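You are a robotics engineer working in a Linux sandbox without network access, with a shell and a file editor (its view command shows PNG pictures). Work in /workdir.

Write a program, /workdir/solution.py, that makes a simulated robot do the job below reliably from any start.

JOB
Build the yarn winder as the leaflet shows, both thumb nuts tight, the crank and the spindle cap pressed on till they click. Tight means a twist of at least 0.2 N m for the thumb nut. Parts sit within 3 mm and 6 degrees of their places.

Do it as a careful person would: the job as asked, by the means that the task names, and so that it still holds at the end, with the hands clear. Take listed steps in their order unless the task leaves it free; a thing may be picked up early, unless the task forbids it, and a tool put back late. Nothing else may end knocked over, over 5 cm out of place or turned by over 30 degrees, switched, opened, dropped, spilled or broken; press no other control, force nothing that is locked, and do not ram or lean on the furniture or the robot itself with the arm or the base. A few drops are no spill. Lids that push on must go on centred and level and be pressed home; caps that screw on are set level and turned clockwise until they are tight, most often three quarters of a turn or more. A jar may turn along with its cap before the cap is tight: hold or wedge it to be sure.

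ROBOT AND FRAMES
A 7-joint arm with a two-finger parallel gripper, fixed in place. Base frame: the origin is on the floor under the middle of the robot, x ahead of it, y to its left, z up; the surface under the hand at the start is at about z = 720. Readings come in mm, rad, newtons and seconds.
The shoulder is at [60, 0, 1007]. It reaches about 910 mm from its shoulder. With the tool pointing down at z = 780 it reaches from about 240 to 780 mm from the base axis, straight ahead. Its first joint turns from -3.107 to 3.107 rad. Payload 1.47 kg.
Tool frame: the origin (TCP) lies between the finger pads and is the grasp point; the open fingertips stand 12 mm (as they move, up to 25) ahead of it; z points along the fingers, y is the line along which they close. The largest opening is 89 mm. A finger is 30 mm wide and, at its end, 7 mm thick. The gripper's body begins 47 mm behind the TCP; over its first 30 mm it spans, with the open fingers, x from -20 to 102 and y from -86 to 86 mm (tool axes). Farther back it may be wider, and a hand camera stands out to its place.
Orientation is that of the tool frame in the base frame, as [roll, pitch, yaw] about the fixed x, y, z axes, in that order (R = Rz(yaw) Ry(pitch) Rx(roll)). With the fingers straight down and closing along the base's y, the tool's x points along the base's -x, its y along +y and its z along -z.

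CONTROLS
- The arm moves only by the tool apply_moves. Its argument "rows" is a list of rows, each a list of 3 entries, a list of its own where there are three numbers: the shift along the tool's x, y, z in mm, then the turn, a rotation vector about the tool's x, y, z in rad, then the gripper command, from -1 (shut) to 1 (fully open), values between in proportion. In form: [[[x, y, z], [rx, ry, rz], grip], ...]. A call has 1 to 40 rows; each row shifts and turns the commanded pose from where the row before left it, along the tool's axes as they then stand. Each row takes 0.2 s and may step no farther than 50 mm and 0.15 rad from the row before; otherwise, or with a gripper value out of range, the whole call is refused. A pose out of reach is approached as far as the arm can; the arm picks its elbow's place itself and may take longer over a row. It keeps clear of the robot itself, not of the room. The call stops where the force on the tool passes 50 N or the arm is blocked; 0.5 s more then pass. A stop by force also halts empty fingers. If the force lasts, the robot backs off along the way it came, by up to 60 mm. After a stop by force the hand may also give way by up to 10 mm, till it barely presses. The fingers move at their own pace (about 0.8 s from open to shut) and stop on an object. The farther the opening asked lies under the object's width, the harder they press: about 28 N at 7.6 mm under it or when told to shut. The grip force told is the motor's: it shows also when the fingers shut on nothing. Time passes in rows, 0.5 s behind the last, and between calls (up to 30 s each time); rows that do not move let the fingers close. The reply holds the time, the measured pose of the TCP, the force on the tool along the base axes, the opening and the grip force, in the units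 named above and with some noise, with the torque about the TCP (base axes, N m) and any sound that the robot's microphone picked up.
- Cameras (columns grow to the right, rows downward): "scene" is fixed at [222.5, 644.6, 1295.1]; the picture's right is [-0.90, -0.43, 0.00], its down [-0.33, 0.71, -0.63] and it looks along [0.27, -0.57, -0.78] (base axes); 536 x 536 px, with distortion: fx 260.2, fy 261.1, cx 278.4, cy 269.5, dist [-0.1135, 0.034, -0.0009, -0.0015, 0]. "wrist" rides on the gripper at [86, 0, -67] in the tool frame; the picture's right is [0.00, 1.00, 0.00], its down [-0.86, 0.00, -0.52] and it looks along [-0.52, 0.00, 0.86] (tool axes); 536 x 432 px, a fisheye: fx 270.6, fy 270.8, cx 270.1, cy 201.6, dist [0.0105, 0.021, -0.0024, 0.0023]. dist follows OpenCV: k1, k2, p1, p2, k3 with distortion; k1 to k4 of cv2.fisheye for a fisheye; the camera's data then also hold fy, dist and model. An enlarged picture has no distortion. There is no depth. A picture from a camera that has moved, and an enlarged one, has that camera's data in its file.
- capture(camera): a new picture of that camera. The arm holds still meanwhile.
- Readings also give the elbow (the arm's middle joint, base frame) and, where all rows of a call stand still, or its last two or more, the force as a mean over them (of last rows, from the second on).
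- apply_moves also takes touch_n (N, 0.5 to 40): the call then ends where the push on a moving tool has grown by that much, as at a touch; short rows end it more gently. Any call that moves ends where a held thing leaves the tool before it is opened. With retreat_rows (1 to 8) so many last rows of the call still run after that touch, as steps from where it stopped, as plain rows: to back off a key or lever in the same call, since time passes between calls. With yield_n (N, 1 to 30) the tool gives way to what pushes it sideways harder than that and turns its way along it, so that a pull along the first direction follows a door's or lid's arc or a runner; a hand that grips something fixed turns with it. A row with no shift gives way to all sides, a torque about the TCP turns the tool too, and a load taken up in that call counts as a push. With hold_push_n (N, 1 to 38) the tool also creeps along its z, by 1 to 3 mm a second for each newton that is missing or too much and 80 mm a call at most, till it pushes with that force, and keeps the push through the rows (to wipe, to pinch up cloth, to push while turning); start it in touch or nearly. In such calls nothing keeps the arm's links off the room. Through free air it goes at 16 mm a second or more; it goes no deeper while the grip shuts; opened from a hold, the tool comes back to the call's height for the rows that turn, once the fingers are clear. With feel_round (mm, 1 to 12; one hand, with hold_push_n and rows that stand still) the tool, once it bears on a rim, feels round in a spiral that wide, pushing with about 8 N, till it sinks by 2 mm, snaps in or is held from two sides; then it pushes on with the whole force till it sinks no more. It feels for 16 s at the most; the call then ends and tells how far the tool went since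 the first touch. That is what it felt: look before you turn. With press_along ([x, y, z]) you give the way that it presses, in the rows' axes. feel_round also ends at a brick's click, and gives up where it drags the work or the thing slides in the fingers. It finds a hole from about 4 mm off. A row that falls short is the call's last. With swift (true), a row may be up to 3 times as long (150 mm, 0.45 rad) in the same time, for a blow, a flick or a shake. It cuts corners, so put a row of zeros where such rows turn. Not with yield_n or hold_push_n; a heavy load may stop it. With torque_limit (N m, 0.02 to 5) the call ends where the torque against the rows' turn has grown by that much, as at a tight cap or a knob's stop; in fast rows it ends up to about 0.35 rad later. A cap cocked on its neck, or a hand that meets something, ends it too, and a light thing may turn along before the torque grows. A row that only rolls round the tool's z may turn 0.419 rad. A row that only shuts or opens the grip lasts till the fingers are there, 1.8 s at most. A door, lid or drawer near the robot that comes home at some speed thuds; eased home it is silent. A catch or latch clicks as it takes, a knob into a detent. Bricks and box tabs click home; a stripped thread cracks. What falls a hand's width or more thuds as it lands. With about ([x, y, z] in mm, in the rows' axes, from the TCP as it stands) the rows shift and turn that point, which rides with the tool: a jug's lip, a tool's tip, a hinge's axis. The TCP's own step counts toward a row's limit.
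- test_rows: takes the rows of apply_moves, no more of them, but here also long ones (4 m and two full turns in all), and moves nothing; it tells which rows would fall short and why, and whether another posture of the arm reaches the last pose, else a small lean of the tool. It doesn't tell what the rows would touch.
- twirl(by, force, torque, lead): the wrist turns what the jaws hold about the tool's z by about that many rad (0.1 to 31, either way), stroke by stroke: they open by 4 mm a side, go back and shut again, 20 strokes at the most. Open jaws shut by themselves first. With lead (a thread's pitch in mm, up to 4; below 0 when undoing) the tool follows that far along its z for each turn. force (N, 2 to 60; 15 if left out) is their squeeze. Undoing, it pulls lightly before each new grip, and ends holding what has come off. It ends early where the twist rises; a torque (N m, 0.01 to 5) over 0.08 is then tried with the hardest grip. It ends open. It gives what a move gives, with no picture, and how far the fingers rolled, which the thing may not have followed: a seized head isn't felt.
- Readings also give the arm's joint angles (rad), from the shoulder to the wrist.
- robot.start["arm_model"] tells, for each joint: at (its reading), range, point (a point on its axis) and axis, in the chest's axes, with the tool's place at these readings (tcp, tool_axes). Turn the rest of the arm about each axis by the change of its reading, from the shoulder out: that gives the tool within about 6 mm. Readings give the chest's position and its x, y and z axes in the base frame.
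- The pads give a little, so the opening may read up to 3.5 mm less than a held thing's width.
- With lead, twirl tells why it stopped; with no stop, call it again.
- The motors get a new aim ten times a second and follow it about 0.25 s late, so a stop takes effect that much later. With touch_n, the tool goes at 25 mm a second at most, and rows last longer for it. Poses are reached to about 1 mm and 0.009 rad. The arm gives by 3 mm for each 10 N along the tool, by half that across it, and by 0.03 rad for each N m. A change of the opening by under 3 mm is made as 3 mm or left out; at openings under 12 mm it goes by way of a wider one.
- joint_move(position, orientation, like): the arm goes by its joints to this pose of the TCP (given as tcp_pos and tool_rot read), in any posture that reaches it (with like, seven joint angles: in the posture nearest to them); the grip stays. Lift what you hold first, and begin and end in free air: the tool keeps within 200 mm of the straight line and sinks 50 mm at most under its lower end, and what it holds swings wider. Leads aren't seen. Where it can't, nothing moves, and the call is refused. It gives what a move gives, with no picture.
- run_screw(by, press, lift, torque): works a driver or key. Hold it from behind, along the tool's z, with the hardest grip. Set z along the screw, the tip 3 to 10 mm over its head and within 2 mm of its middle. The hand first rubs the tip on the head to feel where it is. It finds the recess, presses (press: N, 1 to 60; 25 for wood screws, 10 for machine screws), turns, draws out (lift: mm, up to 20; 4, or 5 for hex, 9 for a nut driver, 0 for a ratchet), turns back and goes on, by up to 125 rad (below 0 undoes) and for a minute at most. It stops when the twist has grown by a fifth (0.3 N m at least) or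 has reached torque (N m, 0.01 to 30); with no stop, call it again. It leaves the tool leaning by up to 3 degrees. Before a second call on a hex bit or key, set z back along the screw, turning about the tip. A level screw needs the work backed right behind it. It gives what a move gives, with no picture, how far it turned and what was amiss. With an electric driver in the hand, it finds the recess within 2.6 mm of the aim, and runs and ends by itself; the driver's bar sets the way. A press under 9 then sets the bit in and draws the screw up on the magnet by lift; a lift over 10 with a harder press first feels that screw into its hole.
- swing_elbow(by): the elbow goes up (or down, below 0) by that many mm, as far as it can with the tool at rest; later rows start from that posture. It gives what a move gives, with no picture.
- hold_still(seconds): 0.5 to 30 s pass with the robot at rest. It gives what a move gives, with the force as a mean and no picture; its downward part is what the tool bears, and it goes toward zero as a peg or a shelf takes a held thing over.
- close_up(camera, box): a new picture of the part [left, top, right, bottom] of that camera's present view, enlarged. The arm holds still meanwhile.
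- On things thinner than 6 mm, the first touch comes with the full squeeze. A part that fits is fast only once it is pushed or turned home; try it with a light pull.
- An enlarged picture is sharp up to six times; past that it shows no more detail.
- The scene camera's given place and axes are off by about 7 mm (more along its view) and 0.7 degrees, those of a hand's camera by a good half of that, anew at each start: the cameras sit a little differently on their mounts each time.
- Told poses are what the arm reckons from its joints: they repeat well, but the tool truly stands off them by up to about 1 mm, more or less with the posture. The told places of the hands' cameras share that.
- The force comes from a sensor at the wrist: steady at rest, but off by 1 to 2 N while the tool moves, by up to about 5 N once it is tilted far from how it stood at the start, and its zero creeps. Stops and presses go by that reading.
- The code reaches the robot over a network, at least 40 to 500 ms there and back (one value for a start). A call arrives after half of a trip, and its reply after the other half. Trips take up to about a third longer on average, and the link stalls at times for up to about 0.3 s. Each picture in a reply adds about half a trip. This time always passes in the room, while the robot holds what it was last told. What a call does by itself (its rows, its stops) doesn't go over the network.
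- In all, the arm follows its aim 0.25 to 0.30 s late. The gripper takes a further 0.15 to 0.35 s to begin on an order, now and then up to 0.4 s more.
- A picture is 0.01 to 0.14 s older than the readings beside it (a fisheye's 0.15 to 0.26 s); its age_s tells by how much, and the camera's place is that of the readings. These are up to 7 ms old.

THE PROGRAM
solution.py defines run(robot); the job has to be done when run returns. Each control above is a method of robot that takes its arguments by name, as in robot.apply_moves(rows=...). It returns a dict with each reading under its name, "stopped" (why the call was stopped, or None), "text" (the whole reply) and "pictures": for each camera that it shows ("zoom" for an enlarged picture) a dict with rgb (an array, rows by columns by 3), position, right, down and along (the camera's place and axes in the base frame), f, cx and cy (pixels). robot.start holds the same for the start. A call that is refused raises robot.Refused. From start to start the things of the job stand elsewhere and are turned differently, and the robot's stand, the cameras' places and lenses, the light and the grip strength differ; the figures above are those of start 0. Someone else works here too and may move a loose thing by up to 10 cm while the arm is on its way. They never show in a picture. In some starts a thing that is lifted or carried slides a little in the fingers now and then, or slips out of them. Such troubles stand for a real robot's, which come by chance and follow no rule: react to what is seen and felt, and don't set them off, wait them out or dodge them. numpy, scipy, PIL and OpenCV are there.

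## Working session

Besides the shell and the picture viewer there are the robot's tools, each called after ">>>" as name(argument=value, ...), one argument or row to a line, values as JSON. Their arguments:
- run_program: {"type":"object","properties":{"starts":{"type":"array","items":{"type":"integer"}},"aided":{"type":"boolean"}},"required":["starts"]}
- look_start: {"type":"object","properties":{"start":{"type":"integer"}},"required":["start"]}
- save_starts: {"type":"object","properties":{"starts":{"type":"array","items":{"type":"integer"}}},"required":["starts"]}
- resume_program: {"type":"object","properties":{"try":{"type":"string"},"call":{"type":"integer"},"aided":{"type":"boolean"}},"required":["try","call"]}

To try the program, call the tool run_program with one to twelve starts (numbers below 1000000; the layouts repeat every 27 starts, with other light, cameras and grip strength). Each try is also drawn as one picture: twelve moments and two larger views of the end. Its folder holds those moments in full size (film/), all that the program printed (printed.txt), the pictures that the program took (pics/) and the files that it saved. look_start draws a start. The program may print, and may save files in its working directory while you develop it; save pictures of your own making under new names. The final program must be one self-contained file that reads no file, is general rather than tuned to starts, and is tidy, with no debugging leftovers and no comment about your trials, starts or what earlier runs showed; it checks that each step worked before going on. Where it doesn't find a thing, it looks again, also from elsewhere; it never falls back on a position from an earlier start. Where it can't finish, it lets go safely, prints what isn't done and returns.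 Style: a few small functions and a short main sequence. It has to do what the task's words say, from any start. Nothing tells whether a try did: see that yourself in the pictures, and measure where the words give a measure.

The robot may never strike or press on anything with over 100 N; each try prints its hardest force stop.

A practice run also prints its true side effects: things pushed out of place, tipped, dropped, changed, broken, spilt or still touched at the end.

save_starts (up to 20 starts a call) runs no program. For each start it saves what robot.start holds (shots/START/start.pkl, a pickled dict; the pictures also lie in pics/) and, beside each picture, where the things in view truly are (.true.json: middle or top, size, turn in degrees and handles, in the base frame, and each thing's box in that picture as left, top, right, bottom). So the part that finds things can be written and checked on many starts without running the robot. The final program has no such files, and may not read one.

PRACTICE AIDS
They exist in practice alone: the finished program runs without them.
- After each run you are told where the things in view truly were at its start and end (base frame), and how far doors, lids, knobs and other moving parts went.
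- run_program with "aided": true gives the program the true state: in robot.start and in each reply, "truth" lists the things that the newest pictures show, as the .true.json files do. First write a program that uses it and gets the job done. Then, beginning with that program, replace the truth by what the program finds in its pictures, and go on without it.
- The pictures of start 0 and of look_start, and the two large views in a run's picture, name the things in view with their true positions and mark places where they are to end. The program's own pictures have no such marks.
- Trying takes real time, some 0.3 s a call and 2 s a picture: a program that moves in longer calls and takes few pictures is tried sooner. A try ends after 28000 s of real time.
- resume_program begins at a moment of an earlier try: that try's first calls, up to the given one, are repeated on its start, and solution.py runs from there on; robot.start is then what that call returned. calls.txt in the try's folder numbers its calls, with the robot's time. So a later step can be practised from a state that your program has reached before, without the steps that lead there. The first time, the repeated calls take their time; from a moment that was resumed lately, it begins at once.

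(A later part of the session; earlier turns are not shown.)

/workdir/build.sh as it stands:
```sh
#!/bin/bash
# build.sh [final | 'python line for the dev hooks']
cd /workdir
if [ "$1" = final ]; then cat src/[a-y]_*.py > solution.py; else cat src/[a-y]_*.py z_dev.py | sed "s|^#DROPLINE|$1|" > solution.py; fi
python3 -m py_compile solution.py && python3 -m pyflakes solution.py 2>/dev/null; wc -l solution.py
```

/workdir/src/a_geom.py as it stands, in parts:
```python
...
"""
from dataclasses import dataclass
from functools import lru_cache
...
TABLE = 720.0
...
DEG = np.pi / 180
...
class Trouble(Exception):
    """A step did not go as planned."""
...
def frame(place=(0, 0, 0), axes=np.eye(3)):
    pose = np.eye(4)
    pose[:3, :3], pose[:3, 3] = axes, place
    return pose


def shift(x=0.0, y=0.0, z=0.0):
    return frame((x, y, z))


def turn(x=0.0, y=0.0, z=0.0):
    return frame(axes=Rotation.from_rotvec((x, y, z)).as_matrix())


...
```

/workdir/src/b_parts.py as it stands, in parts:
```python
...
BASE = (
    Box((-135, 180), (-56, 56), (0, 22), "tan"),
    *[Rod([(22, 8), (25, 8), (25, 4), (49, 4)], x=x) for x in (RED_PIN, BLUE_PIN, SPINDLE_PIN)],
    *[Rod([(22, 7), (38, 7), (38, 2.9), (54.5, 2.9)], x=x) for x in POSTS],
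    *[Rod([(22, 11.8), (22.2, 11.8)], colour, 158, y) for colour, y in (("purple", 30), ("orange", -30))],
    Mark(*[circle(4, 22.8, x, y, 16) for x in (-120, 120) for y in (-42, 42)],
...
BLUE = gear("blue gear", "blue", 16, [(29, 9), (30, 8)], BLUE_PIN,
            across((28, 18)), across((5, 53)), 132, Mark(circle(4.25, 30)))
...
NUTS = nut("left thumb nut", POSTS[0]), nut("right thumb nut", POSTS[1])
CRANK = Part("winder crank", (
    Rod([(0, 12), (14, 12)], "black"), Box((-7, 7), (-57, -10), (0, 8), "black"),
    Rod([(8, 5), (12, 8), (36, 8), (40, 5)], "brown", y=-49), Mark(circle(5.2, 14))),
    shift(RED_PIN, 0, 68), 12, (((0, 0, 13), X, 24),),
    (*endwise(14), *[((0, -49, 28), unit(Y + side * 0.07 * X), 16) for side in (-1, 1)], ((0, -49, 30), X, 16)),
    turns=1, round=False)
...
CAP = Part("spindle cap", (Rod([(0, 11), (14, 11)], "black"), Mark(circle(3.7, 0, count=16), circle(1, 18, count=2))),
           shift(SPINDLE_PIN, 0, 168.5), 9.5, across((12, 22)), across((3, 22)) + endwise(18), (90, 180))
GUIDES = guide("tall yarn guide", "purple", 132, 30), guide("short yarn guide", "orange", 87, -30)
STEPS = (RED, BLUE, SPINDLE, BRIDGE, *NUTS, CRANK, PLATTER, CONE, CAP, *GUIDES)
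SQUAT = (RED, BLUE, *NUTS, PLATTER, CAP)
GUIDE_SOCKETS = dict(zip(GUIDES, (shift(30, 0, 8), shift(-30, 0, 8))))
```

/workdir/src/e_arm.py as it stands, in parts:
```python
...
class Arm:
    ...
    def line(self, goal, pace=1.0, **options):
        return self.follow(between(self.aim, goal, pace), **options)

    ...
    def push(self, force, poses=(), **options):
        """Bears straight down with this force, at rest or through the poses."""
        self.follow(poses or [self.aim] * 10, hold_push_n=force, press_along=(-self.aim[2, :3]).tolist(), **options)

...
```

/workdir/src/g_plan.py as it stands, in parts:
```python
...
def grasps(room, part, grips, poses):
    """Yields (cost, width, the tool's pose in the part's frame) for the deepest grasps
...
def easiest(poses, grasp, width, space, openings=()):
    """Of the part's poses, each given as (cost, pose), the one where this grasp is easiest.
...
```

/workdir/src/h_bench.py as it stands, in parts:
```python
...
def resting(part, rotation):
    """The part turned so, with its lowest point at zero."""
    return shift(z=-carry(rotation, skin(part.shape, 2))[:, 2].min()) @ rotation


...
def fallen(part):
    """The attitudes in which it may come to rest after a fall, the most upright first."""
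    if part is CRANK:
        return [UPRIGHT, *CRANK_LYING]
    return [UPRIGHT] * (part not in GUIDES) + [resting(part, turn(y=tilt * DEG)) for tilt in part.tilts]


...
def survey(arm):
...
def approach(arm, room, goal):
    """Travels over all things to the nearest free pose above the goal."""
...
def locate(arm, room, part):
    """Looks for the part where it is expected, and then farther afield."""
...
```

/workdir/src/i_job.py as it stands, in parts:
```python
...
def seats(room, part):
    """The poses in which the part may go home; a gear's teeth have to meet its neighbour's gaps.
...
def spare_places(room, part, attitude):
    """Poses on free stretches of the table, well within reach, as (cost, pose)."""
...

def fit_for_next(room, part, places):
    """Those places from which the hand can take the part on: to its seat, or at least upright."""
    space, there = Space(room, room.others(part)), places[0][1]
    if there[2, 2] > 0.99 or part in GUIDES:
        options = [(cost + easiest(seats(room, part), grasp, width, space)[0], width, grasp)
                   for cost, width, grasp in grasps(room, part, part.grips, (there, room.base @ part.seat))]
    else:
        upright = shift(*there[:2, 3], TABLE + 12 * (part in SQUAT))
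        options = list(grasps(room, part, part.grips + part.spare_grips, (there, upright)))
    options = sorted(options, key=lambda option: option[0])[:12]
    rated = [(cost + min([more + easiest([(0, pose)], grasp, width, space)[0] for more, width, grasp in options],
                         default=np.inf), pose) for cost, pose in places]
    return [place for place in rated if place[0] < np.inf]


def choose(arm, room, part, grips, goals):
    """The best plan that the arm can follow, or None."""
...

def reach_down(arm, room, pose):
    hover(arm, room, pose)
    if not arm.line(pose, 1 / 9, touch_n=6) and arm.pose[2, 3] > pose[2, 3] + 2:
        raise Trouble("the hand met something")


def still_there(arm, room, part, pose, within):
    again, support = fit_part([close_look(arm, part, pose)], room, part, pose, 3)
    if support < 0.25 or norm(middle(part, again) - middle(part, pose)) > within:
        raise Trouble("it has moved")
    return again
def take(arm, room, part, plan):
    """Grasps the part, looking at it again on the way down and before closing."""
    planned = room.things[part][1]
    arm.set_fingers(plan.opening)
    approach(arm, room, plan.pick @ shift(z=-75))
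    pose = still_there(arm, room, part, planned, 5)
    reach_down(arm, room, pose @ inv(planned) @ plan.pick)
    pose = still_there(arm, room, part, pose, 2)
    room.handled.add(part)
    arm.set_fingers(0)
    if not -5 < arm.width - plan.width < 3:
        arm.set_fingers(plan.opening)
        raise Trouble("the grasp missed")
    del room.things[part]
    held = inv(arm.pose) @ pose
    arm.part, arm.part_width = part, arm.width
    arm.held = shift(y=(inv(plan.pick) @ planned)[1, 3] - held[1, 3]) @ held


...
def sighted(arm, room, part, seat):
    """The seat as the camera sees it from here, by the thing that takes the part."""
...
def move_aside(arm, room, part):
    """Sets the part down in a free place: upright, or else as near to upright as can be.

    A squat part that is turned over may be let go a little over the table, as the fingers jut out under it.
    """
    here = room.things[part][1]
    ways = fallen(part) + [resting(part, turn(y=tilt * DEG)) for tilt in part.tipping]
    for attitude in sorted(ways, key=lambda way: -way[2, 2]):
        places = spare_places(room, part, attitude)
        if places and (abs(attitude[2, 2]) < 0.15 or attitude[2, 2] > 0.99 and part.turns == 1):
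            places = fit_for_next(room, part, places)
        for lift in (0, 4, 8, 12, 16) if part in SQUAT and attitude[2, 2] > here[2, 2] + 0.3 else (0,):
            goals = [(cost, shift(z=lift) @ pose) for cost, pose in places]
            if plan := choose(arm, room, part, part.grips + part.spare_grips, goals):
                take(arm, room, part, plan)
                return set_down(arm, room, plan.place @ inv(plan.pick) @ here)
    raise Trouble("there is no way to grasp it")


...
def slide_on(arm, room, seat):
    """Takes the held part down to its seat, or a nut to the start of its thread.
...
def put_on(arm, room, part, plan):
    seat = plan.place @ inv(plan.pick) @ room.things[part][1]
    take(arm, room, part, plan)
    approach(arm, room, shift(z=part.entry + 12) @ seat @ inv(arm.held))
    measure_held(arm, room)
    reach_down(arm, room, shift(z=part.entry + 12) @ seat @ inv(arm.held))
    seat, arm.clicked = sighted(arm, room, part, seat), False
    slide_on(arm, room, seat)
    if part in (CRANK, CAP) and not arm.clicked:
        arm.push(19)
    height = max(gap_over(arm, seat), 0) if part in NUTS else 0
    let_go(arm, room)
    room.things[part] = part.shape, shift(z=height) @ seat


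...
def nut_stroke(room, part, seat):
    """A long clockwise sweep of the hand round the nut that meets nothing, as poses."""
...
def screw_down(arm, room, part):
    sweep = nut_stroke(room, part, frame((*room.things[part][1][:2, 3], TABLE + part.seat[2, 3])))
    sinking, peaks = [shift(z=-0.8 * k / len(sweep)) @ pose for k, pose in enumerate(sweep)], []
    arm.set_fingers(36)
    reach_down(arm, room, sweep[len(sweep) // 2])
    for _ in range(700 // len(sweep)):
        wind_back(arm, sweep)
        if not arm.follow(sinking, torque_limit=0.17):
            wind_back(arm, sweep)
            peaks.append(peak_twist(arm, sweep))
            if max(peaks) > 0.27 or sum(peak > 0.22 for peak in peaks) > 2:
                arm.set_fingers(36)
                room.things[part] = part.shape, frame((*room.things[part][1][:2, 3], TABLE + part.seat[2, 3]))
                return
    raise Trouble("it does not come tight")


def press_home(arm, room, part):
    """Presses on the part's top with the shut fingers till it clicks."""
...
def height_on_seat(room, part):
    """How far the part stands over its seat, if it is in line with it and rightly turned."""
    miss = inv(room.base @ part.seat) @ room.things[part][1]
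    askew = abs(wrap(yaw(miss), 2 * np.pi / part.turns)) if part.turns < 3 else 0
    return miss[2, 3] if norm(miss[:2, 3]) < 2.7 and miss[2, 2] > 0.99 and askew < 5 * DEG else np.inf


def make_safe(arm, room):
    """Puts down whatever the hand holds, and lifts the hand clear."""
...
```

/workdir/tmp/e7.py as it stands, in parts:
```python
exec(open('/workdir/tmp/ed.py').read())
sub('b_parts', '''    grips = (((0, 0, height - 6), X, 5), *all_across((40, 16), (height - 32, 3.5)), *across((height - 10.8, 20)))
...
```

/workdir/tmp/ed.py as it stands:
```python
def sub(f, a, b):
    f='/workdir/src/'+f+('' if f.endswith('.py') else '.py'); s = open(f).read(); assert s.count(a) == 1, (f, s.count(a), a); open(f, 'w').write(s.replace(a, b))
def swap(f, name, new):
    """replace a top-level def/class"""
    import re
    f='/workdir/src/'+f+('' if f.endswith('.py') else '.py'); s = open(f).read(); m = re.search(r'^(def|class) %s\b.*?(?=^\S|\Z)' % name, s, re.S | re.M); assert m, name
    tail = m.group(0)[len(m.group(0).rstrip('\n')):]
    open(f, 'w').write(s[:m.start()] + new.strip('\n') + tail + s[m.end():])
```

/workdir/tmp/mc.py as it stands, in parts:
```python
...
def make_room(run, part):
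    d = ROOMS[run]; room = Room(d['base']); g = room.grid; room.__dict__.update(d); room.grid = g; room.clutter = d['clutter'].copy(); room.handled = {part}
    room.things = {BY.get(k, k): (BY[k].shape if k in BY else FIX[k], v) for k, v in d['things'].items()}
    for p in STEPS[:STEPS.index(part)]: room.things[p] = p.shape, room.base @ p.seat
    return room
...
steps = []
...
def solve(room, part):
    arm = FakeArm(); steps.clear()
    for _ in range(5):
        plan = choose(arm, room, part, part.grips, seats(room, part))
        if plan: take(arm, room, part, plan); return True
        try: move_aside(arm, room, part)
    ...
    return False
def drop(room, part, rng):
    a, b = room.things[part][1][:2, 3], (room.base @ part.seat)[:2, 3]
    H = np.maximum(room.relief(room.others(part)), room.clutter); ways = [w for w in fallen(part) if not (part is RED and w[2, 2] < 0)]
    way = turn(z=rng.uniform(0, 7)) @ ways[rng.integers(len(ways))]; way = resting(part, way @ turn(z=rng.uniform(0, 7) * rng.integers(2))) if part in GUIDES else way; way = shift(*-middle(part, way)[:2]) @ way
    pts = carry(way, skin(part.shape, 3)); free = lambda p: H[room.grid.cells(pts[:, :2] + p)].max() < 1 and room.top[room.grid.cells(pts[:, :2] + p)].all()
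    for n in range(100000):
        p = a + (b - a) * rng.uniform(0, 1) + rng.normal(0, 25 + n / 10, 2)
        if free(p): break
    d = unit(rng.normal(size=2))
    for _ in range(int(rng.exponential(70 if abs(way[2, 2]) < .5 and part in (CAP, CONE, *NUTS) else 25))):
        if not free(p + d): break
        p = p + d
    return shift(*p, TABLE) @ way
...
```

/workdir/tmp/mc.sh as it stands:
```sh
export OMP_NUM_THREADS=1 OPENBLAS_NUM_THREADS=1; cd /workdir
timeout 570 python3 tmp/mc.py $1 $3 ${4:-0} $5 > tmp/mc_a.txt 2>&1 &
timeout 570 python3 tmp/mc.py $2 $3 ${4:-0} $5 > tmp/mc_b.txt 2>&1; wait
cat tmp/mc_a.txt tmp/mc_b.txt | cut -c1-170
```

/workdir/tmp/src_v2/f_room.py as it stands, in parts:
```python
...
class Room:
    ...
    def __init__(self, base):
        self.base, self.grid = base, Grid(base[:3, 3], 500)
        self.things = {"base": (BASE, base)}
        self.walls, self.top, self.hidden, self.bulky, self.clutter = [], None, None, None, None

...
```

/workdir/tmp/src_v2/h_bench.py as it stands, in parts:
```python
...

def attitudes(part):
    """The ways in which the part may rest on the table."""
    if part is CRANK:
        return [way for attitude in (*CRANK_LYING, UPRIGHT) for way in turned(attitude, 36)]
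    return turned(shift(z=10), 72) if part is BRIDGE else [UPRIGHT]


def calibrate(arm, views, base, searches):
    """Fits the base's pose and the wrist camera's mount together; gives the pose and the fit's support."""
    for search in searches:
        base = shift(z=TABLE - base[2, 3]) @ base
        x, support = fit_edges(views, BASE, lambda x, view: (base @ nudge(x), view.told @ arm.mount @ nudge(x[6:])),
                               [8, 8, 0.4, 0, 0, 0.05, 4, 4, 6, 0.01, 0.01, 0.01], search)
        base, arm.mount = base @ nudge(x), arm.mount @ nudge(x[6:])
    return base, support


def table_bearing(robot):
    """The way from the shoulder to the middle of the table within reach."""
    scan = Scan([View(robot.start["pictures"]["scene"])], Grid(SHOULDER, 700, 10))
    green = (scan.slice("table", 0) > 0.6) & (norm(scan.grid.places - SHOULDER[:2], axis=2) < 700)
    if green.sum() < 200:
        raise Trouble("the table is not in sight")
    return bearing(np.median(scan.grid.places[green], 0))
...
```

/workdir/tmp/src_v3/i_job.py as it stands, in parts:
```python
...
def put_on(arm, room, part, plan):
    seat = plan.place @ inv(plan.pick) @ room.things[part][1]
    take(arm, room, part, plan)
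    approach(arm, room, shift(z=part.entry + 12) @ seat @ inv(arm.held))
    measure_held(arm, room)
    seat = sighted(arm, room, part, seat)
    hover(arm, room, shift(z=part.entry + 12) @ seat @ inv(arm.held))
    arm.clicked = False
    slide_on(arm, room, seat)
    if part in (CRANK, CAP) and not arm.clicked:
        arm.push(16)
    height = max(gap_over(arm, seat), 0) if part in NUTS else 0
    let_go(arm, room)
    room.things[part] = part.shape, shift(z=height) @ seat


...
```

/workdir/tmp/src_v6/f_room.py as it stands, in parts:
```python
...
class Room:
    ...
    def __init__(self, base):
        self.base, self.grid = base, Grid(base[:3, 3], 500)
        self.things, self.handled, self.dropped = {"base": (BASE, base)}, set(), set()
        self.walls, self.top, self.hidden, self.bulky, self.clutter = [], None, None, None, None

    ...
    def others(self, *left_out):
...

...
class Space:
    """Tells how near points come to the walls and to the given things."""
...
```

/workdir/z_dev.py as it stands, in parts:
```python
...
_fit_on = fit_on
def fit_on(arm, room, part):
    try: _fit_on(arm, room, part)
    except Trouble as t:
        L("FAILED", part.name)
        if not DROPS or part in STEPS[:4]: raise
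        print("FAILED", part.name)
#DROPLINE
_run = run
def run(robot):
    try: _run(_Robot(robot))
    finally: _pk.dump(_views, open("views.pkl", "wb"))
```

```bash
cd /workdir && sed -i 's/way = resting(part, way @ turn(z=rng.uniform(0, 7) \* rng.integers(2))) if part in GUIDES else way;/way = resting(part, way @ turn(z=rng.uniform(0, 7) * rng.integers(2))) if part in (*GUIDES, SPINDLE, BLUE) else way;/' tmp/mc.py && time bash tmp/mc.sh 10,2,1 11,8,7 24 5
```

```text
    FAIL 10 022_start1 tilt 90 [288.  62.] r749 []
tall yarn guide {90: '23/24 (1.5 steps)'} 139s
spindle gear {0: '11/11 (1.0 steps)', 97: '13/13 (1.5 steps)'} 83s
    FAIL 11 024_start17 tilt 132 [-215.   -4.] r667 [' w53 l2/2 c3 t132 h-0', ' w53 l2/2 c3 t132 h0', ' w53 l2/2 c3 t132 h0', ' w53 l2/2 c3 t132 h-0', ' w53 l2/2 c3 t132 
    FAIL 18 024_start13 tilt 132 [-164.   14.] r586 [' w53 l2/2 c5 t132 h-0', ' w53 l2/2 c3 t132 h0', ' w53 l2/2 c3 t132 h-0', ' w53 l2/2 c3 t132 h-0', ' w53 l2/2 c3 t132
    FAIL 19 024_start13 tilt 132 [-166.   18.] r590 [' w53 l4/2 c12 t132 h0', ' w53 l2/2 c3 t132 h-0', ' w53 l2/2 c3 t132 h-0', ' w53 l2/2 c3 t132 h-0', ' w53 l2/2 c3 t13
    FAIL 23 024_start11 tilt 132 [-165.    3.] r595 [' w53 l-6/-8 c16 t132 h0', ' w53 l2/2 c3 t132 h0', ' w53 l2/2 c3 t132 h0', ' w53 l2/2 c3 t132 h0', ' w53 l2/2 c3 t132
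blue gear {0: '11/11 (1.0 steps)', 132: '9/13 (3.3 steps)'} 121s
    FAIL 8 023_start7 tilt 90 [193. -78.] r521 []
    FAIL 10 024_start12 tilt 90 [208. -58.] r609 []
short yarn guide {90: '22/24 (1.5 steps)'} 140s
    FAIL 3 024_start17 tilt 97 [325. 293.] r961 []
    FAIL 8 024_start15 tilt 97 [-6. 81.] r656 []
    FAIL 12 023_start4 tilt 97 [322. 280.] r938 []
    FAIL 13 024_start17 tilt 97 [164. 258.] r891 []
winding cone {0: '8/8 (1.0 steps)', 97: '12/16 (1.1 steps)'} 68s
cone platter {0: '13/13 (1.0 steps)', 180: '11/11 (2.2 steps)'} 106s
real	5m42.598s
user	10m53.094s
sys	0m0.339s
```

```bash
cd /workdir && cat > tmp/t8.py <<'E'
exec(open('/workdir/tmp/mc.py').read().split("if __name__")[0])
part = BLUE; room = make_room('024_start13', part)
for roll in (0, 4, 8, 11):
  for dz in (0, -.5, -1):
    way = resting(part, turn(z=1) @ turn(y=132 * DEG) @ turn(z=roll * DEG)); room.things[part] = part.shape, shift(330, 400, TABLE + dz) @ way
    print(roll, dz, '%.1f' % way[2, 3], solve(room, part), steps[:3], flush=True)
E
python3 tmp/t8.py
```

```text
0 0 26.1 True [' w53 l-42/60 c20 t30 h0', ' w18 l0/0 c4']
0 -0.5 26.1 True [' w53 l-42/60 c22 t30 h0', ' w18 l0/0 c4']
0 -1 26.1 True [' w53 l-42/60 c22 t30 h0', ' w18 l0/0 c4']
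4 0 26.1 True [' w53 l-42/60 c20 t30 h-0', ' w18 l0/0 c4']
4 -0.5 26.1 True [' w53 l-42/60 c22 t30 h-0', ' w18 l0/0 c4']
4 -1 26.1 True [' w53 l-42/60 c22 t30 h-0', ' w18 l0/0 c4']
8 0 26.1 True [' w53 l-42/60 c20 t30 h-0', ' w18 l0/0 c4']
8 -0.5 26.1 True [' w53 l-42/60 c22 t30 h-0', ' w18 l0/0 c4']
8 -1 26.1 True [' w53 l-42/60 c22 t30 h-0', ' w18 l0/0 c4']
11 0 26.1 True [' w53 l-42/60 c20 t30 h-0', ' w18 l0/0 c4']
11 -0.5 26.1 True [' w53 l-42/60 c22 t30 h-0', ' w18 l0/0 c4']
11 -1 26.1 True [' w53 l-42/60 c22 t30 h-0', ' w18 l0/0 c4']
```

```bash
cd /workdir && cat > tmp/e8.py <<'E'
exec(open('/workdir/tmp/ed.py').read())
swap('i_job', 'fit_for_next', '''
def attitudes(part):
    """The ways in which the part can be set down, the most upright first."""
    tipping = [resting(part, turn(y=tilt * DEG)) for tilt in part.tipping]
    return sorted(fallen(part) + tipping, key=lambda way: -way[2, 2])


def fit_for_next(room, part, places):
    """Those places from which the hand can take the part on: to its seat, or at least nearer to upright."""
    space, there = Space(room, room.others(part)), places[0][1]
    if there[2, 2] > 0.99 or part in GUIDES:
        options = [(cost + easiest(seats(room, part), grasp, width, space)[0], width, grasp)
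                   for cost, width, grasp in grasps(room, part, part.grips, (there, room.base @ part.seat))]
    else:
        spot = shift(*there[:2, 3], TABLE + 12 * (part in SQUAT))
        better = [spot @ way for way in attitudes(part) if way[2, 2] > there[2, 2] + 0.3]
        options = next(filter(None, (list(grasps(room, part, part.grips + part.spare_grips, (there, goal)))
                                     for goal in better)), [])
    options = sorted(options, key=lambda option: option[0])[:12]
    rated = [(cost + min([more + easiest([(0, pose)], grasp, width, space)[0] for more, width, grasp in options],
                         default=np.inf), pose) for cost, pose in places]
    return [place for place in rated if place[0] < np.inf]
''')
sub('i_job', '''    ways = fallen(part) + [resting(part, turn(y=tilt * DEG)) for tilt in part.tipping]
    for attitude in sorted(ways, key=lambda way: -way[2, 2]):
        places = spare_places(room, part, attitude)
        if places and (abs(attitude[2, 2]) < 0.15 or attitude[2, 2] > 0.99 and part.turns == 1):''',
'''    for attitude in attitudes(part):
        places = spare_places(room, part, attitude)
        if places and (attitude[2, 2] < 0.1 or part.turns == 1):''')
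E
python3 tmp/e8.py; time bash tmp/mc.sh 1,4,6 9,7,0 20 5
```

```text
blue gear {0: '10/10 (1.0 steps)', 132: '10/10 (2.7 steps)'} 67s
left thumb nut {0: '6/6 (1.0 steps)', 50: '2/2 (1.0 steps)', 90: '5/5 (1.8 steps)', 180: '7/7 (2.3 steps)'} 207s
winder crank {0: '9/9 (1.3 steps)', 92: '11/11 (2.9 steps)'} 97s
    FAIL 3 024_start12 tilt 90 [-56. -65.] r560 []
spindle cap {0: '8/8 (1.0 steps)', 90: '2/3 (1.3 steps)', 180: '9/9 (2.2 steps)'} 130s
cone platter {0: '10/10 (1.0 steps)', 180: '10/10 (2.2 steps)'} 121s
red gear {0: '20/20 (1.0 steps)'} 19s
real	6m11.684s
user	10m36.526s
sys	0m1.281s
```

```bash
cd /workdir && cat > tmp/e9.py <<'E'
exec(open('/workdir/tmp/ed.py').read())
sub('f_room', '''        self.things, self.handled, self.dropped = {"base": (BASE, base)}, set(), set()''',
 '''        self.things = {"base": (BASE, base)}
        self.handled, self.dropped, self.fast = set(), set(), set()''')
sub('i_job', '''    del room.things[part]
''', '''    del room.things[part]
    room.fast.discard(part)
''')
sub('i_job', '''        arm.push(19)
''', '''        arm.push(19)
    if part in (CRANK, CAP) and arm.clicked:
        room.fast.add(part)
''')
sub('i_job', '''                room.things[part] = part.shape, frame((*room.things[part][1][:2, 3], TABLE + part.seat[2, 3]))
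                return
''', '''                room.things[part] = part.shape, seat
                return room.fast.add(part)
''')
sub('i_job', '''    sweep = nut_stroke(room, part, frame((*room.things[part][1][:2, 3], TABLE + part.seat[2, 3])))
''', '''    seat = frame((*room.things[part][1][:2, 3], TABLE + part.seat[2, 3]))
    sweep = nut_stroke(room, part, seat)
''')
sub('i_job', '''    reach_down(arm, room, pose)
    arm.line(shift(z=-12) @ pose, 1 / 16, touch_n=4)
    for force in (20, 28, 36):
        if not arm.clicked:
            arm.push(force)
    if not arm.clicked:
        raise Trouble("it does not click")
''', '''    reach_down(arm, room, pose)
    arm.clicked = False
    arm.line(shift(z=-12) @ pose, 1 / 16, touch_n=4)
    for force in (20, 28, 36):
        if not arm.clicked:
            arm.push(force)
    if not arm.clicked:
        raise Trouble("it does not click")
    room.fast.add(part)
''')
swap('i_job', 'fit_on', '''
def fit_on(arm, room, part):
    """Looks where the part is and takes it a stage on, till it is seen to be home and is fast.

    Gives the troubles that it met.
    """
    troubles = []
    for _ in range(20):
        try:
            locate(arm, room, part)
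            height = height_on_seat(room, part)
            if part in NUTS and height < 8.5 and not (part in room.fast and height < 3):
                screw_down(arm, room, part)
            elif part in (CRANK, CAP) and height < 6 and part not in room.fast:
                press_home(arm, room, part)
            elif -6 < height < 3:
                return troubles
            elif plan := choose(arm, room, part, part.grips, seats(room, part)):
                put_on(arm, room, part, plan)
            else:
                move_aside(arm, room, part)
        except (Trouble, arm.robot.Refused) as trouble:
            print(f"{part.name}: {trouble}")
            troubles.append(str(trouble))
            make_safe(arm, room)
            if troubles.count(str(trouble)) > 3:
                break
    raise Trouble(f"the {part.name} could not be fitted")
''')
swap('i_job', 'run', '''
def run(robot):
    arm, room, left = Arm(robot), None, list(STEPS)
    try:
        room = survey(arm)
        while left:
            troubles, done = fit_on(arm, room, left[0]), STEPS[:STEPS.index(left.pop(0))]
            if troubles:
                left += [part for part in EXPOSED if part in done and part not in left]
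    except (Trouble, robot.Refused) as trouble:
        print(f"Stopped: {trouble}. Not done: {', '.join(part.name for part in left)}.")
    with suppress(robot.Refused):
        if room:
            make_safe(arm, room)
            approach(arm, room, shift(z=80) @ arm.aim)
    if not left:
        print("The yarn winder is built.")
''')
sub('a_geom', 'from dataclasses import', 'from contextlib import suppress\nfrom dataclasses import')
sub('b_parts', '''GUIDE_SOCKETS =''', '''EXPOSED = (CRANK, GUIDES[0])        # a mishap with a later part may turn these
GUIDE_SOCKETS =''')
s = open('/workdir/z_dev.py').read()
s = s.replace("    try: _fit_on(arm, room, part)", "    try: return _fit_on(arm, room, part)")
open('/workdir/z_dev.py', 'w').write(s)
E
python3 tmp/e9.py; ./build.sh; cat brief.py
```

```text
1868 solution.py
import sys, glob, re
for run in sys.argv[1:]:
  for d in sorted(glob.glob(f'/workdir/runs/{run}*')):
    out = []; 
    for l in open(d + '/log.txt'):
        l = l.replace('thumb nut', 'nut')
        if l.startswith('PLAN'):
            m = re.match(r"PLAN (.*?) (None|\('([\d.]+)'.*l(-?\d+)\.\d\).*l(-?\d+)\.\d\).*)", l)
            nm = m.group(1).split()[0] if 'nut' in l or 'guide' in l or 'gear' in m.group(1).split()[-1] else m.group(1).split()[-1]
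            out.append(f"|{nm}:-" if m.group(2) == 'None' else f"|{nm} c{float(m.group(3)):.0f}" + (f" l{m.group(4)}/{m.group(5)}" if int(m.group(4)) or int(m.group(5)) else ''))
        elif l.startswith('GAP'): out.append('g%.0f' % float(l.strip().rstrip(']').split()[-1].lstrip('[')))
        elif l.startswith('PEAK'): out.append('P' + l.split()[1][1:])
        elif l.startswith('IDENT'): out.append('ID%s@%s' % (l.split()[-1][1:4], l.split()[-2]))
        elif l.startswith('AT') and ' inf ' not in l: out.append('=' + re.search(r' (-?\d+\.\d) \[', l).group(1))
        elif l.startswith('HELD'):
            v = [float(x) for x in re.findall(r'-?\d+\.\d*', l)]
            if (v[0]**2 + v[2]**2) ** .5 > 3: out.append('s%.0f' % (v[0]**2 + v[2]**2) ** .5)
        else:
            if l.startswith('DROP'): out.append('DROP')
            if l.startswith('FAILED'): out.append('FAILED')
            if 'feel_round' in l: out.append('FR')
            if 'rock' in l: out.append('ROCK')
            if "'heard'" in l: out.append(re.search(r"'heard': '([^']*)", l).group(1).upper())
            if 'left the tool' in l: out.append('SLIP')
            if 'leant' in l: out.append('LEANT')
            if 'press_home' in l and 'hold_push' in l: out.append('PH')
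            if 'untangle joint' in l: out.append('UT')
            if 'fell short' in l or 'blocked' in l or 'force passed' in l: out.append('SHORT#' + l.split()[0][1:])
    print(d.split('/')[-1], ' '.join(out))
```

```bash
cd /workdir && python3 - <<'E'
exec(open('/workdir/tmp/ed.py').read())
sub('i_job', '''    arm.clicked = False
    arm.line(shift(z=-12)''', '''    arm.line(shift(z=-12)''')
sub('i_job', '''    seat, arm.clicked = sighted(arm, room, part, seat), False
    slide_on(arm, room, seat)''', '''    seat = sighted(arm, room, part, seat)
    slide_on(arm, room, seat)''')
sub('i_job', '''    arm.part, arm.part_width = part, arm.width
''', '''    arm.part, arm.part_width, arm.clicked = part, arm.width, False
''')
sub('i_job', '''    if not -5 < arm.width - plan.width < 3:''', '''    if not max(plan.width - 5, plan.width / 2) < arm.width < plan.width + 3:''')
s = open('/workdir/brief.py').read()
s = s.replace("    print(d.split('/')[-1], ' '.join(out))", "    print(d.split('/')[-1], re.sub(r'(\\|\\w+:- )\\1+', r'\\1', ' '.join(out) + ' '))")
open('/workdir/brief.py', 'w').write(s)
E
./build.sh; wc -l src/*; grep -h " w [0-9.]* " runs/025_start22/log.txt | grep "take" | grep -o " w [0-9.]* " | sort | uniq -c | sort -k3 -n | head -8
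```

```text
1867 solution.py
  222 src/a_geom.py
   93 src/b_parts.py
  155 src/c_vision.py
  120 src/d_search.py
  175 src/e_arm.py
  143 src/f_room.py
   97 src/g_plan.py
  383 src/h_bench.py
  393 src/i_job.py
 1781 total
      1  w 0.0 
      2  w 4.5 
     13  w 8.1 
      1  w 9.5 
      1  w 10.1 
      1  w 14.0 
      3  w 16.0 
      3  w 17.6 
```

>>> run_program(
  starts=[23,24,25,26,10,14,17,4],
)

```text
start 23: the program ran to its end; ended at 1591 s after 838 calls; force stops 0; side effects: none; picture: runs/026_start23/film.png
truly, at the start (base frame, mm): red gear middle [414.0, 660.0, 747.0], turned -166.0 degrees; blue gear middle [234.0, 416.0, 735.0], turned -44.0 degrees; spindle gear middle [704.0, 379.0, 796.0], turned -9.0 degrees; gear bridge middle [401.0, 225.0, 734.0], turned -52.0 degrees; cone platter middle [523.0, 263.0, 729.0], turned -55.0 degrees; winding cone middle [712.0, 142.0, 761.0], turned -131.0 degrees; tall yarn guide middle [617.0, 161.0, 794.0], turned 25.0 degrees; short yarn guide middle [563.0, 136.0, 772.0], turned 25.0 degrees; thumb nut middle [607.0, 484.0, 727.0], turned 138.0 degrees; thumb nut middle [353.0, 443.0, 727.0], turned 69.0 degrees; winder crank middle [430.0, 330.0, 730.0], turned 18.0 degrees; spindle cap middle [647.0, 248.0, 729.0], turned 145.0 degrees; bridge rest middle [401.0, 225.0, 725.0], turned -52.0 degrees; guide block middle [590.0, 148.0, 732.0], turned -65.0 degrees
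truly, at the end (base frame, mm): red gear middle [477.0, 463.0, 772.0], turned 174.0 degrees; blue gear middle [524.0, 416.0, 760.0], turned -45.0 degrees; spindle gear middle [554.0, 386.0, 821.0], turned 15.0 degrees; gear bridge middle [513.0, 428.0, 762.0], turned -45.0 degrees; cone platter middle [554.0, 386.0, 797.0], turned 93.0 degrees; winding cone middle [555.0, 386.0, 847.0], turned -101.0 degrees; tall yarn guide middle [646.0, 338.0, 792.0], turned 135.0 degrees; short yarn guide middle [603.0, 295.0, 770.0], turned 136.0 degrees; thumb nut middle [435.0, 506.0, 773.0], turned 128.0 degrees; thumb nut middle [590.0, 350.0, 773.0], turned 89.0 degrees; winder crank middle [461.0, 448.0, 808.0], turned -46.0 degrees; spindle cap middle [554.0, 386.0, 898.0], turned -141.0 degrees; guide block middle [589.0, 148.0, 732.0], turned -65.0 degrees; bridge rest middle [401.0, 225.0, 725.0], turned -52.0 degrees; leaflet middle [761.0, 582.0, 853.0], turned -38.0 degrees
winder crank: it has moved
winder crank: it slipped from the fingers
The yarn winder is built.

start 24: the program ran to its end; ended at 2144 s after 1032 calls; force stops 0; side effects: none; picture: runs/026_start24/film.png
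truly, at the start (base frame, mm): red gear middle [269.0, 463.0, 747.0], turned -53.0 degrees; blue gear middle [359.0, 518.0, 735.0], turned -49.0 degrees; spindle gear middle [663.0, 58.0, 796.0], turned -45.0 degrees; gear bridge middle [415.0, 196.0, 734.0], turned -45.0 degrees; cone platter middle [725.0, 164.0, 729.0], turned -111.0 degrees; winding cone middle [607.0, 466.0, 761.0], turned 30.0 degrees; tall yarn guide middle [610.0, 193.0, 794.0], turned 46.0 degrees; short yarn guide middle [569.0, 150.0, 772.0], turned 46.0 degrees; thumb nut middle [512.0, 216.0, 727.0], turned -47.0 degrees; thumb nut middle [421.0, 600.0, 727.0], turned 15.0 degrees; winder crank middle [488.0, 287.0, 730.0], turned 26.0 degrees; spindle cap middle [445.0, 323.0, 729.0], turned -74.0 degrees; blue braiding bobbin middle [141.0, 537.0, 738.0], turned -45.0 degrees; green braiding bobbin middle [203.0, 582.0, 738.0], turned -45.0 degrees; red braiding bobbin middle [247.0, 644.0, 738.0], turned -45.0 degrees; red braiding bobbin middle [88.0, 590.0, 738.0], turned -45.0 degrees
truly, at the end (base frame, mm): red gear middle [513.0, 428.0, 772.0], turned -71.0 degrees; blue gear middle [560.0, 381.0, 760.0], turned -67.0 degrees; spindle gear middle [590.0, 351.0, 821.0], turned -16.0 degrees; gear bridge middle [548.0, 392.0, 762.0], turned -45.0 degrees; cone platter middle [590.0, 350.0, 797.0], turned -81.0 degrees; winding cone middle [589.0, 350.0, 847.0], turned 15.0 degrees; tall yarn guide middle [681.0, 302.0, 792.0], turned 134.0 degrees; short yarn guide middle [638.0, 260.0, 770.0], turned 134.0 degrees; thumb nut middle [626.0, 315.0, 773.0], turned -7.0 degrees; thumb nut middle [470.0, 470.0, 773.0], turned -25.0 degrees; winder crank middle [496.0, 412.0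, 808.0], turned -46.0 degrees; spindle cap middle [590.0, 351.0, 898.0], turned -74.0 degrees; guide block middle [590.0, 172.0, 732.0], turned -44.0 degrees; bridge rest middle [411.0, 191.0, 725.0], turned -45.0 degrees; leaflet middle [750.0, 576.0, 853.0], turned -44.0 degrees
gear bridge: it slipped from the fingers
gear bridge: it slipped from the fingers
right thumb nut: it does not come tight
The yarn winder is built.

start 25: the program ran to its end; ended at 2003 s after 892 calls; force stops 0; side effects: none; picture: runs/026_start25/film.png
truly, at the start (base frame, mm): red gear middle [233.0, 500.0, 747.0], turned 45.0 degrees; blue gear middle [408.0, 566.0, 735.0], turned -106.0 degrees; spindle gear middle [731.0, 261.0, 796.0], turned -40.0 degrees; gear bridge middle [351.0, 242.0, 734.0], turned -48.0 degrees; cone platter middle [672.0, 79.0, 729.0], turned 26.0 degrees; winding cone middle [654.0, 331.0, 761.0], turned -132.0 degrees; tall yarn guide middle [620.0, 166.0, 794.0], turned 50.0 degrees; short yarn guide middle [581.0, 120.0, 772.0], turned 50.0 degrees; thumb nut middle [467.0, 134.0, 727.0], turned 122.0 degrees; thumb nut middle [364.0, 349.0, 727.0], turned 49.0 degrees; winder crank middle [461.0, 268.0, 730.0], turned 22.0 degrees; spindle cap middle [341.0, 166.0, 729.0], turned 13.0 degrees; bridge rest middle [351.0, 242.0, 725.0], turned -48.0 degrees; leaflet middle [648.0, 591.0, 853.0], turned -56.0 degrees
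truly, at the end (base frame, mm): red gear middle [442.0, 428.0, 772.0], turned 84.0 degrees; blue gear middle [489.0, 381.0, 760.0], turned -134.0 degrees; gear bridge middle [478.0, 392.0, 762.0], turned -45.0 degrees; cone platter middle [519.0, 351.0, 797.0], turned 104.0 degrees; winding cone middle [519.0, 351.0, 847.0], turned -117.0 degrees; tall yarn guide middle [610.0, 302.0, 792.0], turned 136.0 degrees; short yarn guide middle [568.0, 260.0, 770.0], turned 134.0 degrees; thumb nut middle [399.0, 470.0, 773.0], turned 135.0 degrees; thumb nut middle [555.0, 315.0, 773.0], turned 86.0 degrees; winder crank middle [426.0, 412.0, 808.0], turned -44.0 degrees; spindle cap middle [519.0, 351.0, 898.0], turned 14.0 degrees; leaflet middle [648.0, 591.0, 853.0], turned -56.0 degrees; guide block middle [600.0, 143.0, 732.0], turned -40.0 degrees; bridge rest middle [352.0, 242.0, 725.0], turned -48.0 degrees
right thumb nut: it has moved
winder crank: it slipped from the fingers
short yarn guide: it slipped from the fingers
The yarn winder is built.

start 26: the program ran to its end; ended at 1575 s after 846 calls; force stops 0; side effects: none; picture: runs/026_start26/film.png
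truly, at the start (base frame, mm): red gear middle [313.0, 587.0, 747.0], turned -79.0 degrees; blue gear middle [426.0, 636.0, 735.0], turned -116.0 degrees; spindle gear middle [860.0, 326.0, 796.0], turned -109.0 degrees; gear bridge middle [403.0, 342.0, 734.0], turned -42.0 degrees; cone platter middle [555.0, 216.0, 729.0], turned -37.0 degrees; winding cone middle [649.0, 54.0, 761.0], turned 172.0 degrees; tall yarn guide middle [673.0, 205.0, 794.0], turned 51.0 degrees; short yarn guide middle [634.0, 159.0, 772.0], turned 51.0 degrees; thumb nut middle [528.0, 310.0, 727.0], turned -154.0 degrees; thumb nut middle [316.0, 343.0, 727.0], turned 124.0 degrees; winder crank middle [453.0, 429.0, 730.0], turned 176.0 degrees; spindle cap middle [396.0, 483.0, 729.0], turned -13.0 degrees; bridge rest middle [403.0, 342.0, 725.0], turned -42.0 degrees
truly, at the end (base frame, mm): red gear middle [512.0, 499.0, 772.0], turned -84.0 degrees; blue gear middle [560.0, 452.0, 760.0], turned -135.0 degrees; spindle gear middle [590.0, 421.0, 821.0], turned -135.0 degrees; gear bridge middle [547.0, 463.0, 762.0], turned -45.0 degrees; cone platter middle [590.0, 421.0, 797.0], turned 128.0 degrees; winding cone middle [590.0, 422.0, 847.0], turned 82.0 degrees; tall yarn guide middle [681.0, 373.0, 792.0], turned 134.0 degrees; short yarn guide middle [639.0, 331.0, 770.0], turned 134.0 degrees; thumb nut middle [626.0, 386.0, 773.0], turned -107.0 degrees; thumb nut middle [470.0, 541.0, 773.0], turned 100.0 degrees; winder crank middle [496.0, 483.0, 808.0], turned -46.0 degrees; spindle cap middle [590.0, 421.0, 898.0], turned -29.0 degrees; guide block middle [653.0, 182.0, 732.0], turned -40.0 degrees; bridge rest middle [403.0, 342.0, 725.0], turned -43.0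 degrees; leaflet middle [771.0, 615.0, 853.0], turned -48.0 degrees
The yarn winder is built.

start 10: the program ran to its end; ended at 1542 s after 820 calls; force stops 0; side effects: none; picture: runs/026_start10/film.png
truly, at the start (base frame, mm): red gear middle [334.0, 450.0, 747.0], turned 46.0 degrees; blue gear middle [197.0, 453.0, 735.0], turned -122.0 degrees; spindle gear middle [685.0, 206.0, 796.0], turned -177.0 degrees; gear bridge middle [410.0, 245.0, 734.0], turned -58.0 degrees; cone platter middle [802.0, 233.0, 729.0], turned 155.0 degrees; winding cone middle [715.0, 366.0, 761.0], turned 113.0 degrees; tall yarn guide middle [684.0, 99.0, 794.0], turned 31.0 degrees; short yarn guide middle [633.0, 68.0, 772.0], turned 31.0 degrees; thumb nut middle [431.0, 358.0, 727.0], turned -147.0 degrees; thumb nut middle [661.0, 440.0, 727.0], turned 5.0 degrees; winder crank middle [531.0, 282.0, 730.0], turned -42.0 degrees; spindle cap middle [557.0, 211.0, 729.0], turned 54.0 degrees; guide block middle [659.0, 84.0, 732.0], turned -59.0 degrees; bridge rest middle [410.0, 245.0, 725.0], turned -58.0 degrees
truly, at the end (base frame, mm): red gear middle [512.0, 428.0, 772.0], turned 58.0 degrees; blue gear middle [559.0, 381.0, 760.0], turned -157.0 degrees; spindle gear middle [590.0, 351.0, 821.0], turned -136.0 degrees; gear bridge middle [548.0, 393.0, 762.0], turned -45.0 degrees; cone platter middle [590.0, 351.0, 797.0], turned 155.0 degrees; winding cone middle [590.0, 351.0, 847.0], turned 112.0 degrees; tall yarn guide middle [681.0, 302.0, 792.0], turned 135.0 degrees; short yarn guide middle [638.0, 260.0, 770.0], turned 135.0 degrees; thumb nut middle [626.0, 315.0, 773.0], turned -117.0 degrees; thumb nut middle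 [470.0, 470.0, 773.0], turned -11.0 degrees; winder crank middle [496.0, 412.0, 808.0], turned -45.0 degrees; spindle cap middle [590.0, 351.0, 898.0], turned 54.0 degrees; guide block middle [657.0, 84.0, 732.0], turned -59.0 degrees; bridge rest middle [410.0, 245.0, 725.0], turned -58.0 degrees; leaflet middle [809.0, 526.0, 853.0], turned -52.0 degrees
red gear: it has moved
The yarn winder is built.

start 14: the program ran to its end; ended at 1979 s after 868 calls; force stops 0; side effects: none; picture: runs/026_start14/film.png
truly, at the start (base frame, mm): red gear middle [287.0, 367.0, 747.0], turned -55.0 degrees; blue gear middle [376.0, 524.0, 735.0], turned 37.0 degrees; spindle gear middle [796.0, 119.0, 796.0], turned 66.0 degrees; gear bridge middle [434.0, 217.0, 734.0], turned -43.0 degrees; cone platter middle [582.0, 95.0, 729.0], turned 39.0 degrees; winding cone middle [883.0, 202.0, 761.0], turned -112.0 degrees; tall yarn guide middle [716.0, -30.0, 794.0], turned 64.0 degrees; short yarn guide middle [690.0, -84.0, 772.0], turned 64.0 degrees; thumb nut middle [656.0, 352.0, 727.0], turned -71.0 degrees; thumb nut middle [437.0, 450.0, 727.0], turned -91.0 degrees; winder crank middle [493.0, 258.0, 730.0], turned -72.0 degrees; spindle cap middle [612.0, -44.0, 729.0], turned -113.0 degrees; bridge rest middle [434.0, 217.0, 725.0], turned -43.0 degrees
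truly, at the end (base frame, mm): red gear middle [548.0, 322.0, 772.0], turned -84.0 degrees; blue gear middle [595.0, 275.0, 760.0], turned 23.0 degrees; gear bridge middle [583.0, 287.0, 762.0], turned -45.0 degrees; cone platter middle [625.0, 245.0, 797.0], turned 39.0 degrees; winding cone middle [625.0, 245.0, 847.0], turned -158.0 degrees; tall yarn guide middle [717.0, 196.0, 792.0], turned 135.0 degrees; short yarn guide middle [674.0, 153.0, 770.0], turned -47.0 degrees; thumb nut middle [506.0, 364.0, 773.0], turned -42.0 degrees; thumb nut middle [661.0, 209.0, 773.0], turned -56.0 degrees; winder crank middle [532.0, 305.0, 808.0], turned -44.0 degrees; spindle cap middle [625.0, 244.0, 898.0], turned -111.0 degrees; leaflet middle [727.0, 530.0, 853.0], turned -55.0 degrees; bridge rest middle [434.0, 217.0, 725.0], turned -43.0 degrees
winder crank: it slipped from the fingers
winding cone: it slipped from the fingers
The yarn winder is built.

start 17: the program ran to its end; ended at 1650 s after 875 calls; force stops 0; side effects: none; picture: runs/026_start17/film.png
truly, at the start (base frame, mm): red gear middle [185.0, 543.0, 747.0], turned 139.0 degrees; blue gear middle [237.0, 627.0, 735.0], turned 125.0 degrees; spindle gear middle [698.0, 335.0, 796.0], turned 1.0 degrees; gear bridge middle [334.0, 328.0, 734.0], turned -51.0 degrees; cone platter middle [539.0, 247.0, 729.0], turned 48.0 degrees; winding cone middle [817.0, 354.0, 761.0], turned 19.0 degrees; tall yarn guide middle [586.0, 141.0, 794.0], turned 67.0 degrees; short yarn guide middle [563.0, 86.0, 772.0], turned 67.0 degrees; thumb nut middle [419.0, 383.0, 727.0], turned -22.0 degrees; thumb nut middle [491.0, 186.0, 727.0], turned -40.0 degrees; winder crank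 middle [538.0, 538.0, 730.0], turned 88.0 degrees; spindle cap middle [744.0, 235.0, 729.0], turned -19.0 degrees; bridge rest middle [334.0, 328.0, 725.0], turned -51.0 degrees; blue braiding bobbin middle [70.0, 608.0, 738.0], turned -45.0 degrees; green braiding bobbin middle [132.0, 653.0, 738.0], turned -45.0 degrees; red braiding bobbin middle [176.0, 714.0, 738.0], turned -45.0 degrees
truly, at the end (base frame, mm): red gear middle [442.0, 499.0, 772.0], turned 161.0 degrees; blue gear middle [489.0, 452.0, 760.0], turned 112.0 degrees; gear bridge middle [477.0, 464.0, 762.0], turned -45.0 degrees; cone platter middle [519.0, 421.0, 797.0], turned -149.0 degrees; winding cone middle [520.0, 421.0, 847.0], turned -41.0 degrees; tall yarn guide middle [610.0, 373.0, 792.0], turned 133.0 degrees; short yarn guide middle [568.0, 331.0, 770.0], turned 134.0 degrees; thumb nut middle [555.0, 386.0, 773.0], turned 7.0 degrees; thumb nut middle [399.0, 541.0, 773.0], turned -40.0 degrees; winder crank middle [425.0, 482.0, 808.0], turned -45.0 degrees; spindle cap middle [519.0, 421.0, 898.0], turned 5.0 degrees; leaflet middle [626.0, 704.0, 853.0], turned -36.0 degrees; bridge rest middle [335.0, 328.0, 725.0], turned -51.0 degrees
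winding cone: it slipped from the fingers
The yarn winder is built.

start 4: the program ran to its end; ended at 1796 s after 862 calls; force stops 0; side effects: none; picture: runs/026_start4/film.png
truly, at the start (base frame, mm): red gear middle [272.0, 409.0, 747.0], turned -39.0 degrees; blue gear middle [285.0, 549.0, 735.0], turned -130.0 degrees; spindle gear middle [662.0, 172.0, 796.0], turned -110.0 degrees; gear bridge middle [403.0, 171.0, 734.0], turned -50.0 degrees; cone platter middle [559.0, 150.0, 729.0], turned 47.0 degrees; winding cone middle [846.0, 214.0, 761.0], turned 51.0 degrees; tall yarn guide middle [646.0, 40.0, 794.0], turned 65.0 degrees; short yarn guide middle [620.0, -14.0, 772.0], turned 65.0 degrees; thumb nut middle [380.0, 470.0, 727.0], turned -26.0 degrees; thumb nut middle [667.0, 324.0, 727.0], turned 26.0 degrees; winder crank middle [720.0, 229.0, 730.0], turned 98.0 degrees; spindle cap middle [376.0, 365.0, 729.0], turned -137.0 degrees; guide block middle [633.0, 13.0, 732.0], turned -25.0 degrees; bridge rest middle [403.0, 171.0, 725.0], turned -50.0 degrees
truly, at the end (base frame, mm): red gear middle [477.0, 393.0, 772.0], turned -59.0 degrees; blue gear middle [524.0, 345.0, 760.0], turned -157.0 degrees; spindle gear middle [554.0, 315.0, 821.0], turned -74.0 degrees; gear bridge middle [513.0, 357.0, 762.0], turned -45.0 degrees; cone platter middle [554.0, 315.0, 797.0], turned -74.0 degrees; winding cone middle [555.0, 316.0, 847.0], turned 112.0 degrees; tall yarn guide middle [646.0, 267.0, 792.0], turned 135.0 degrees; short yarn guide middle [603.0, 225.0, 770.0], turned -45.0 degrees; thumb nut middle [590.0, 280.0, 773.0], turned 60.0 degrees; thumb nut middle [435.0, 435.0, 773.0], turned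 166.0 degrees; winder crank middle [460.0, 377.0, 808.0], turned -47.0 degrees; spindle cap middle [554.0, 315.0, 898.0], turned -137.0 degrees; guide block middle [632.0, 13.0, 732.0], turned -26.0 degrees; bridge rest middle [403.0, 172.0, 725.0], turned -50.0 degrees; leaflet middle [696.0, 512.0, 853.0], turned -49.0 degrees
left thumb nut: the hand met something
right thumb nut: it does not come tight
The yarn winder is built.
```

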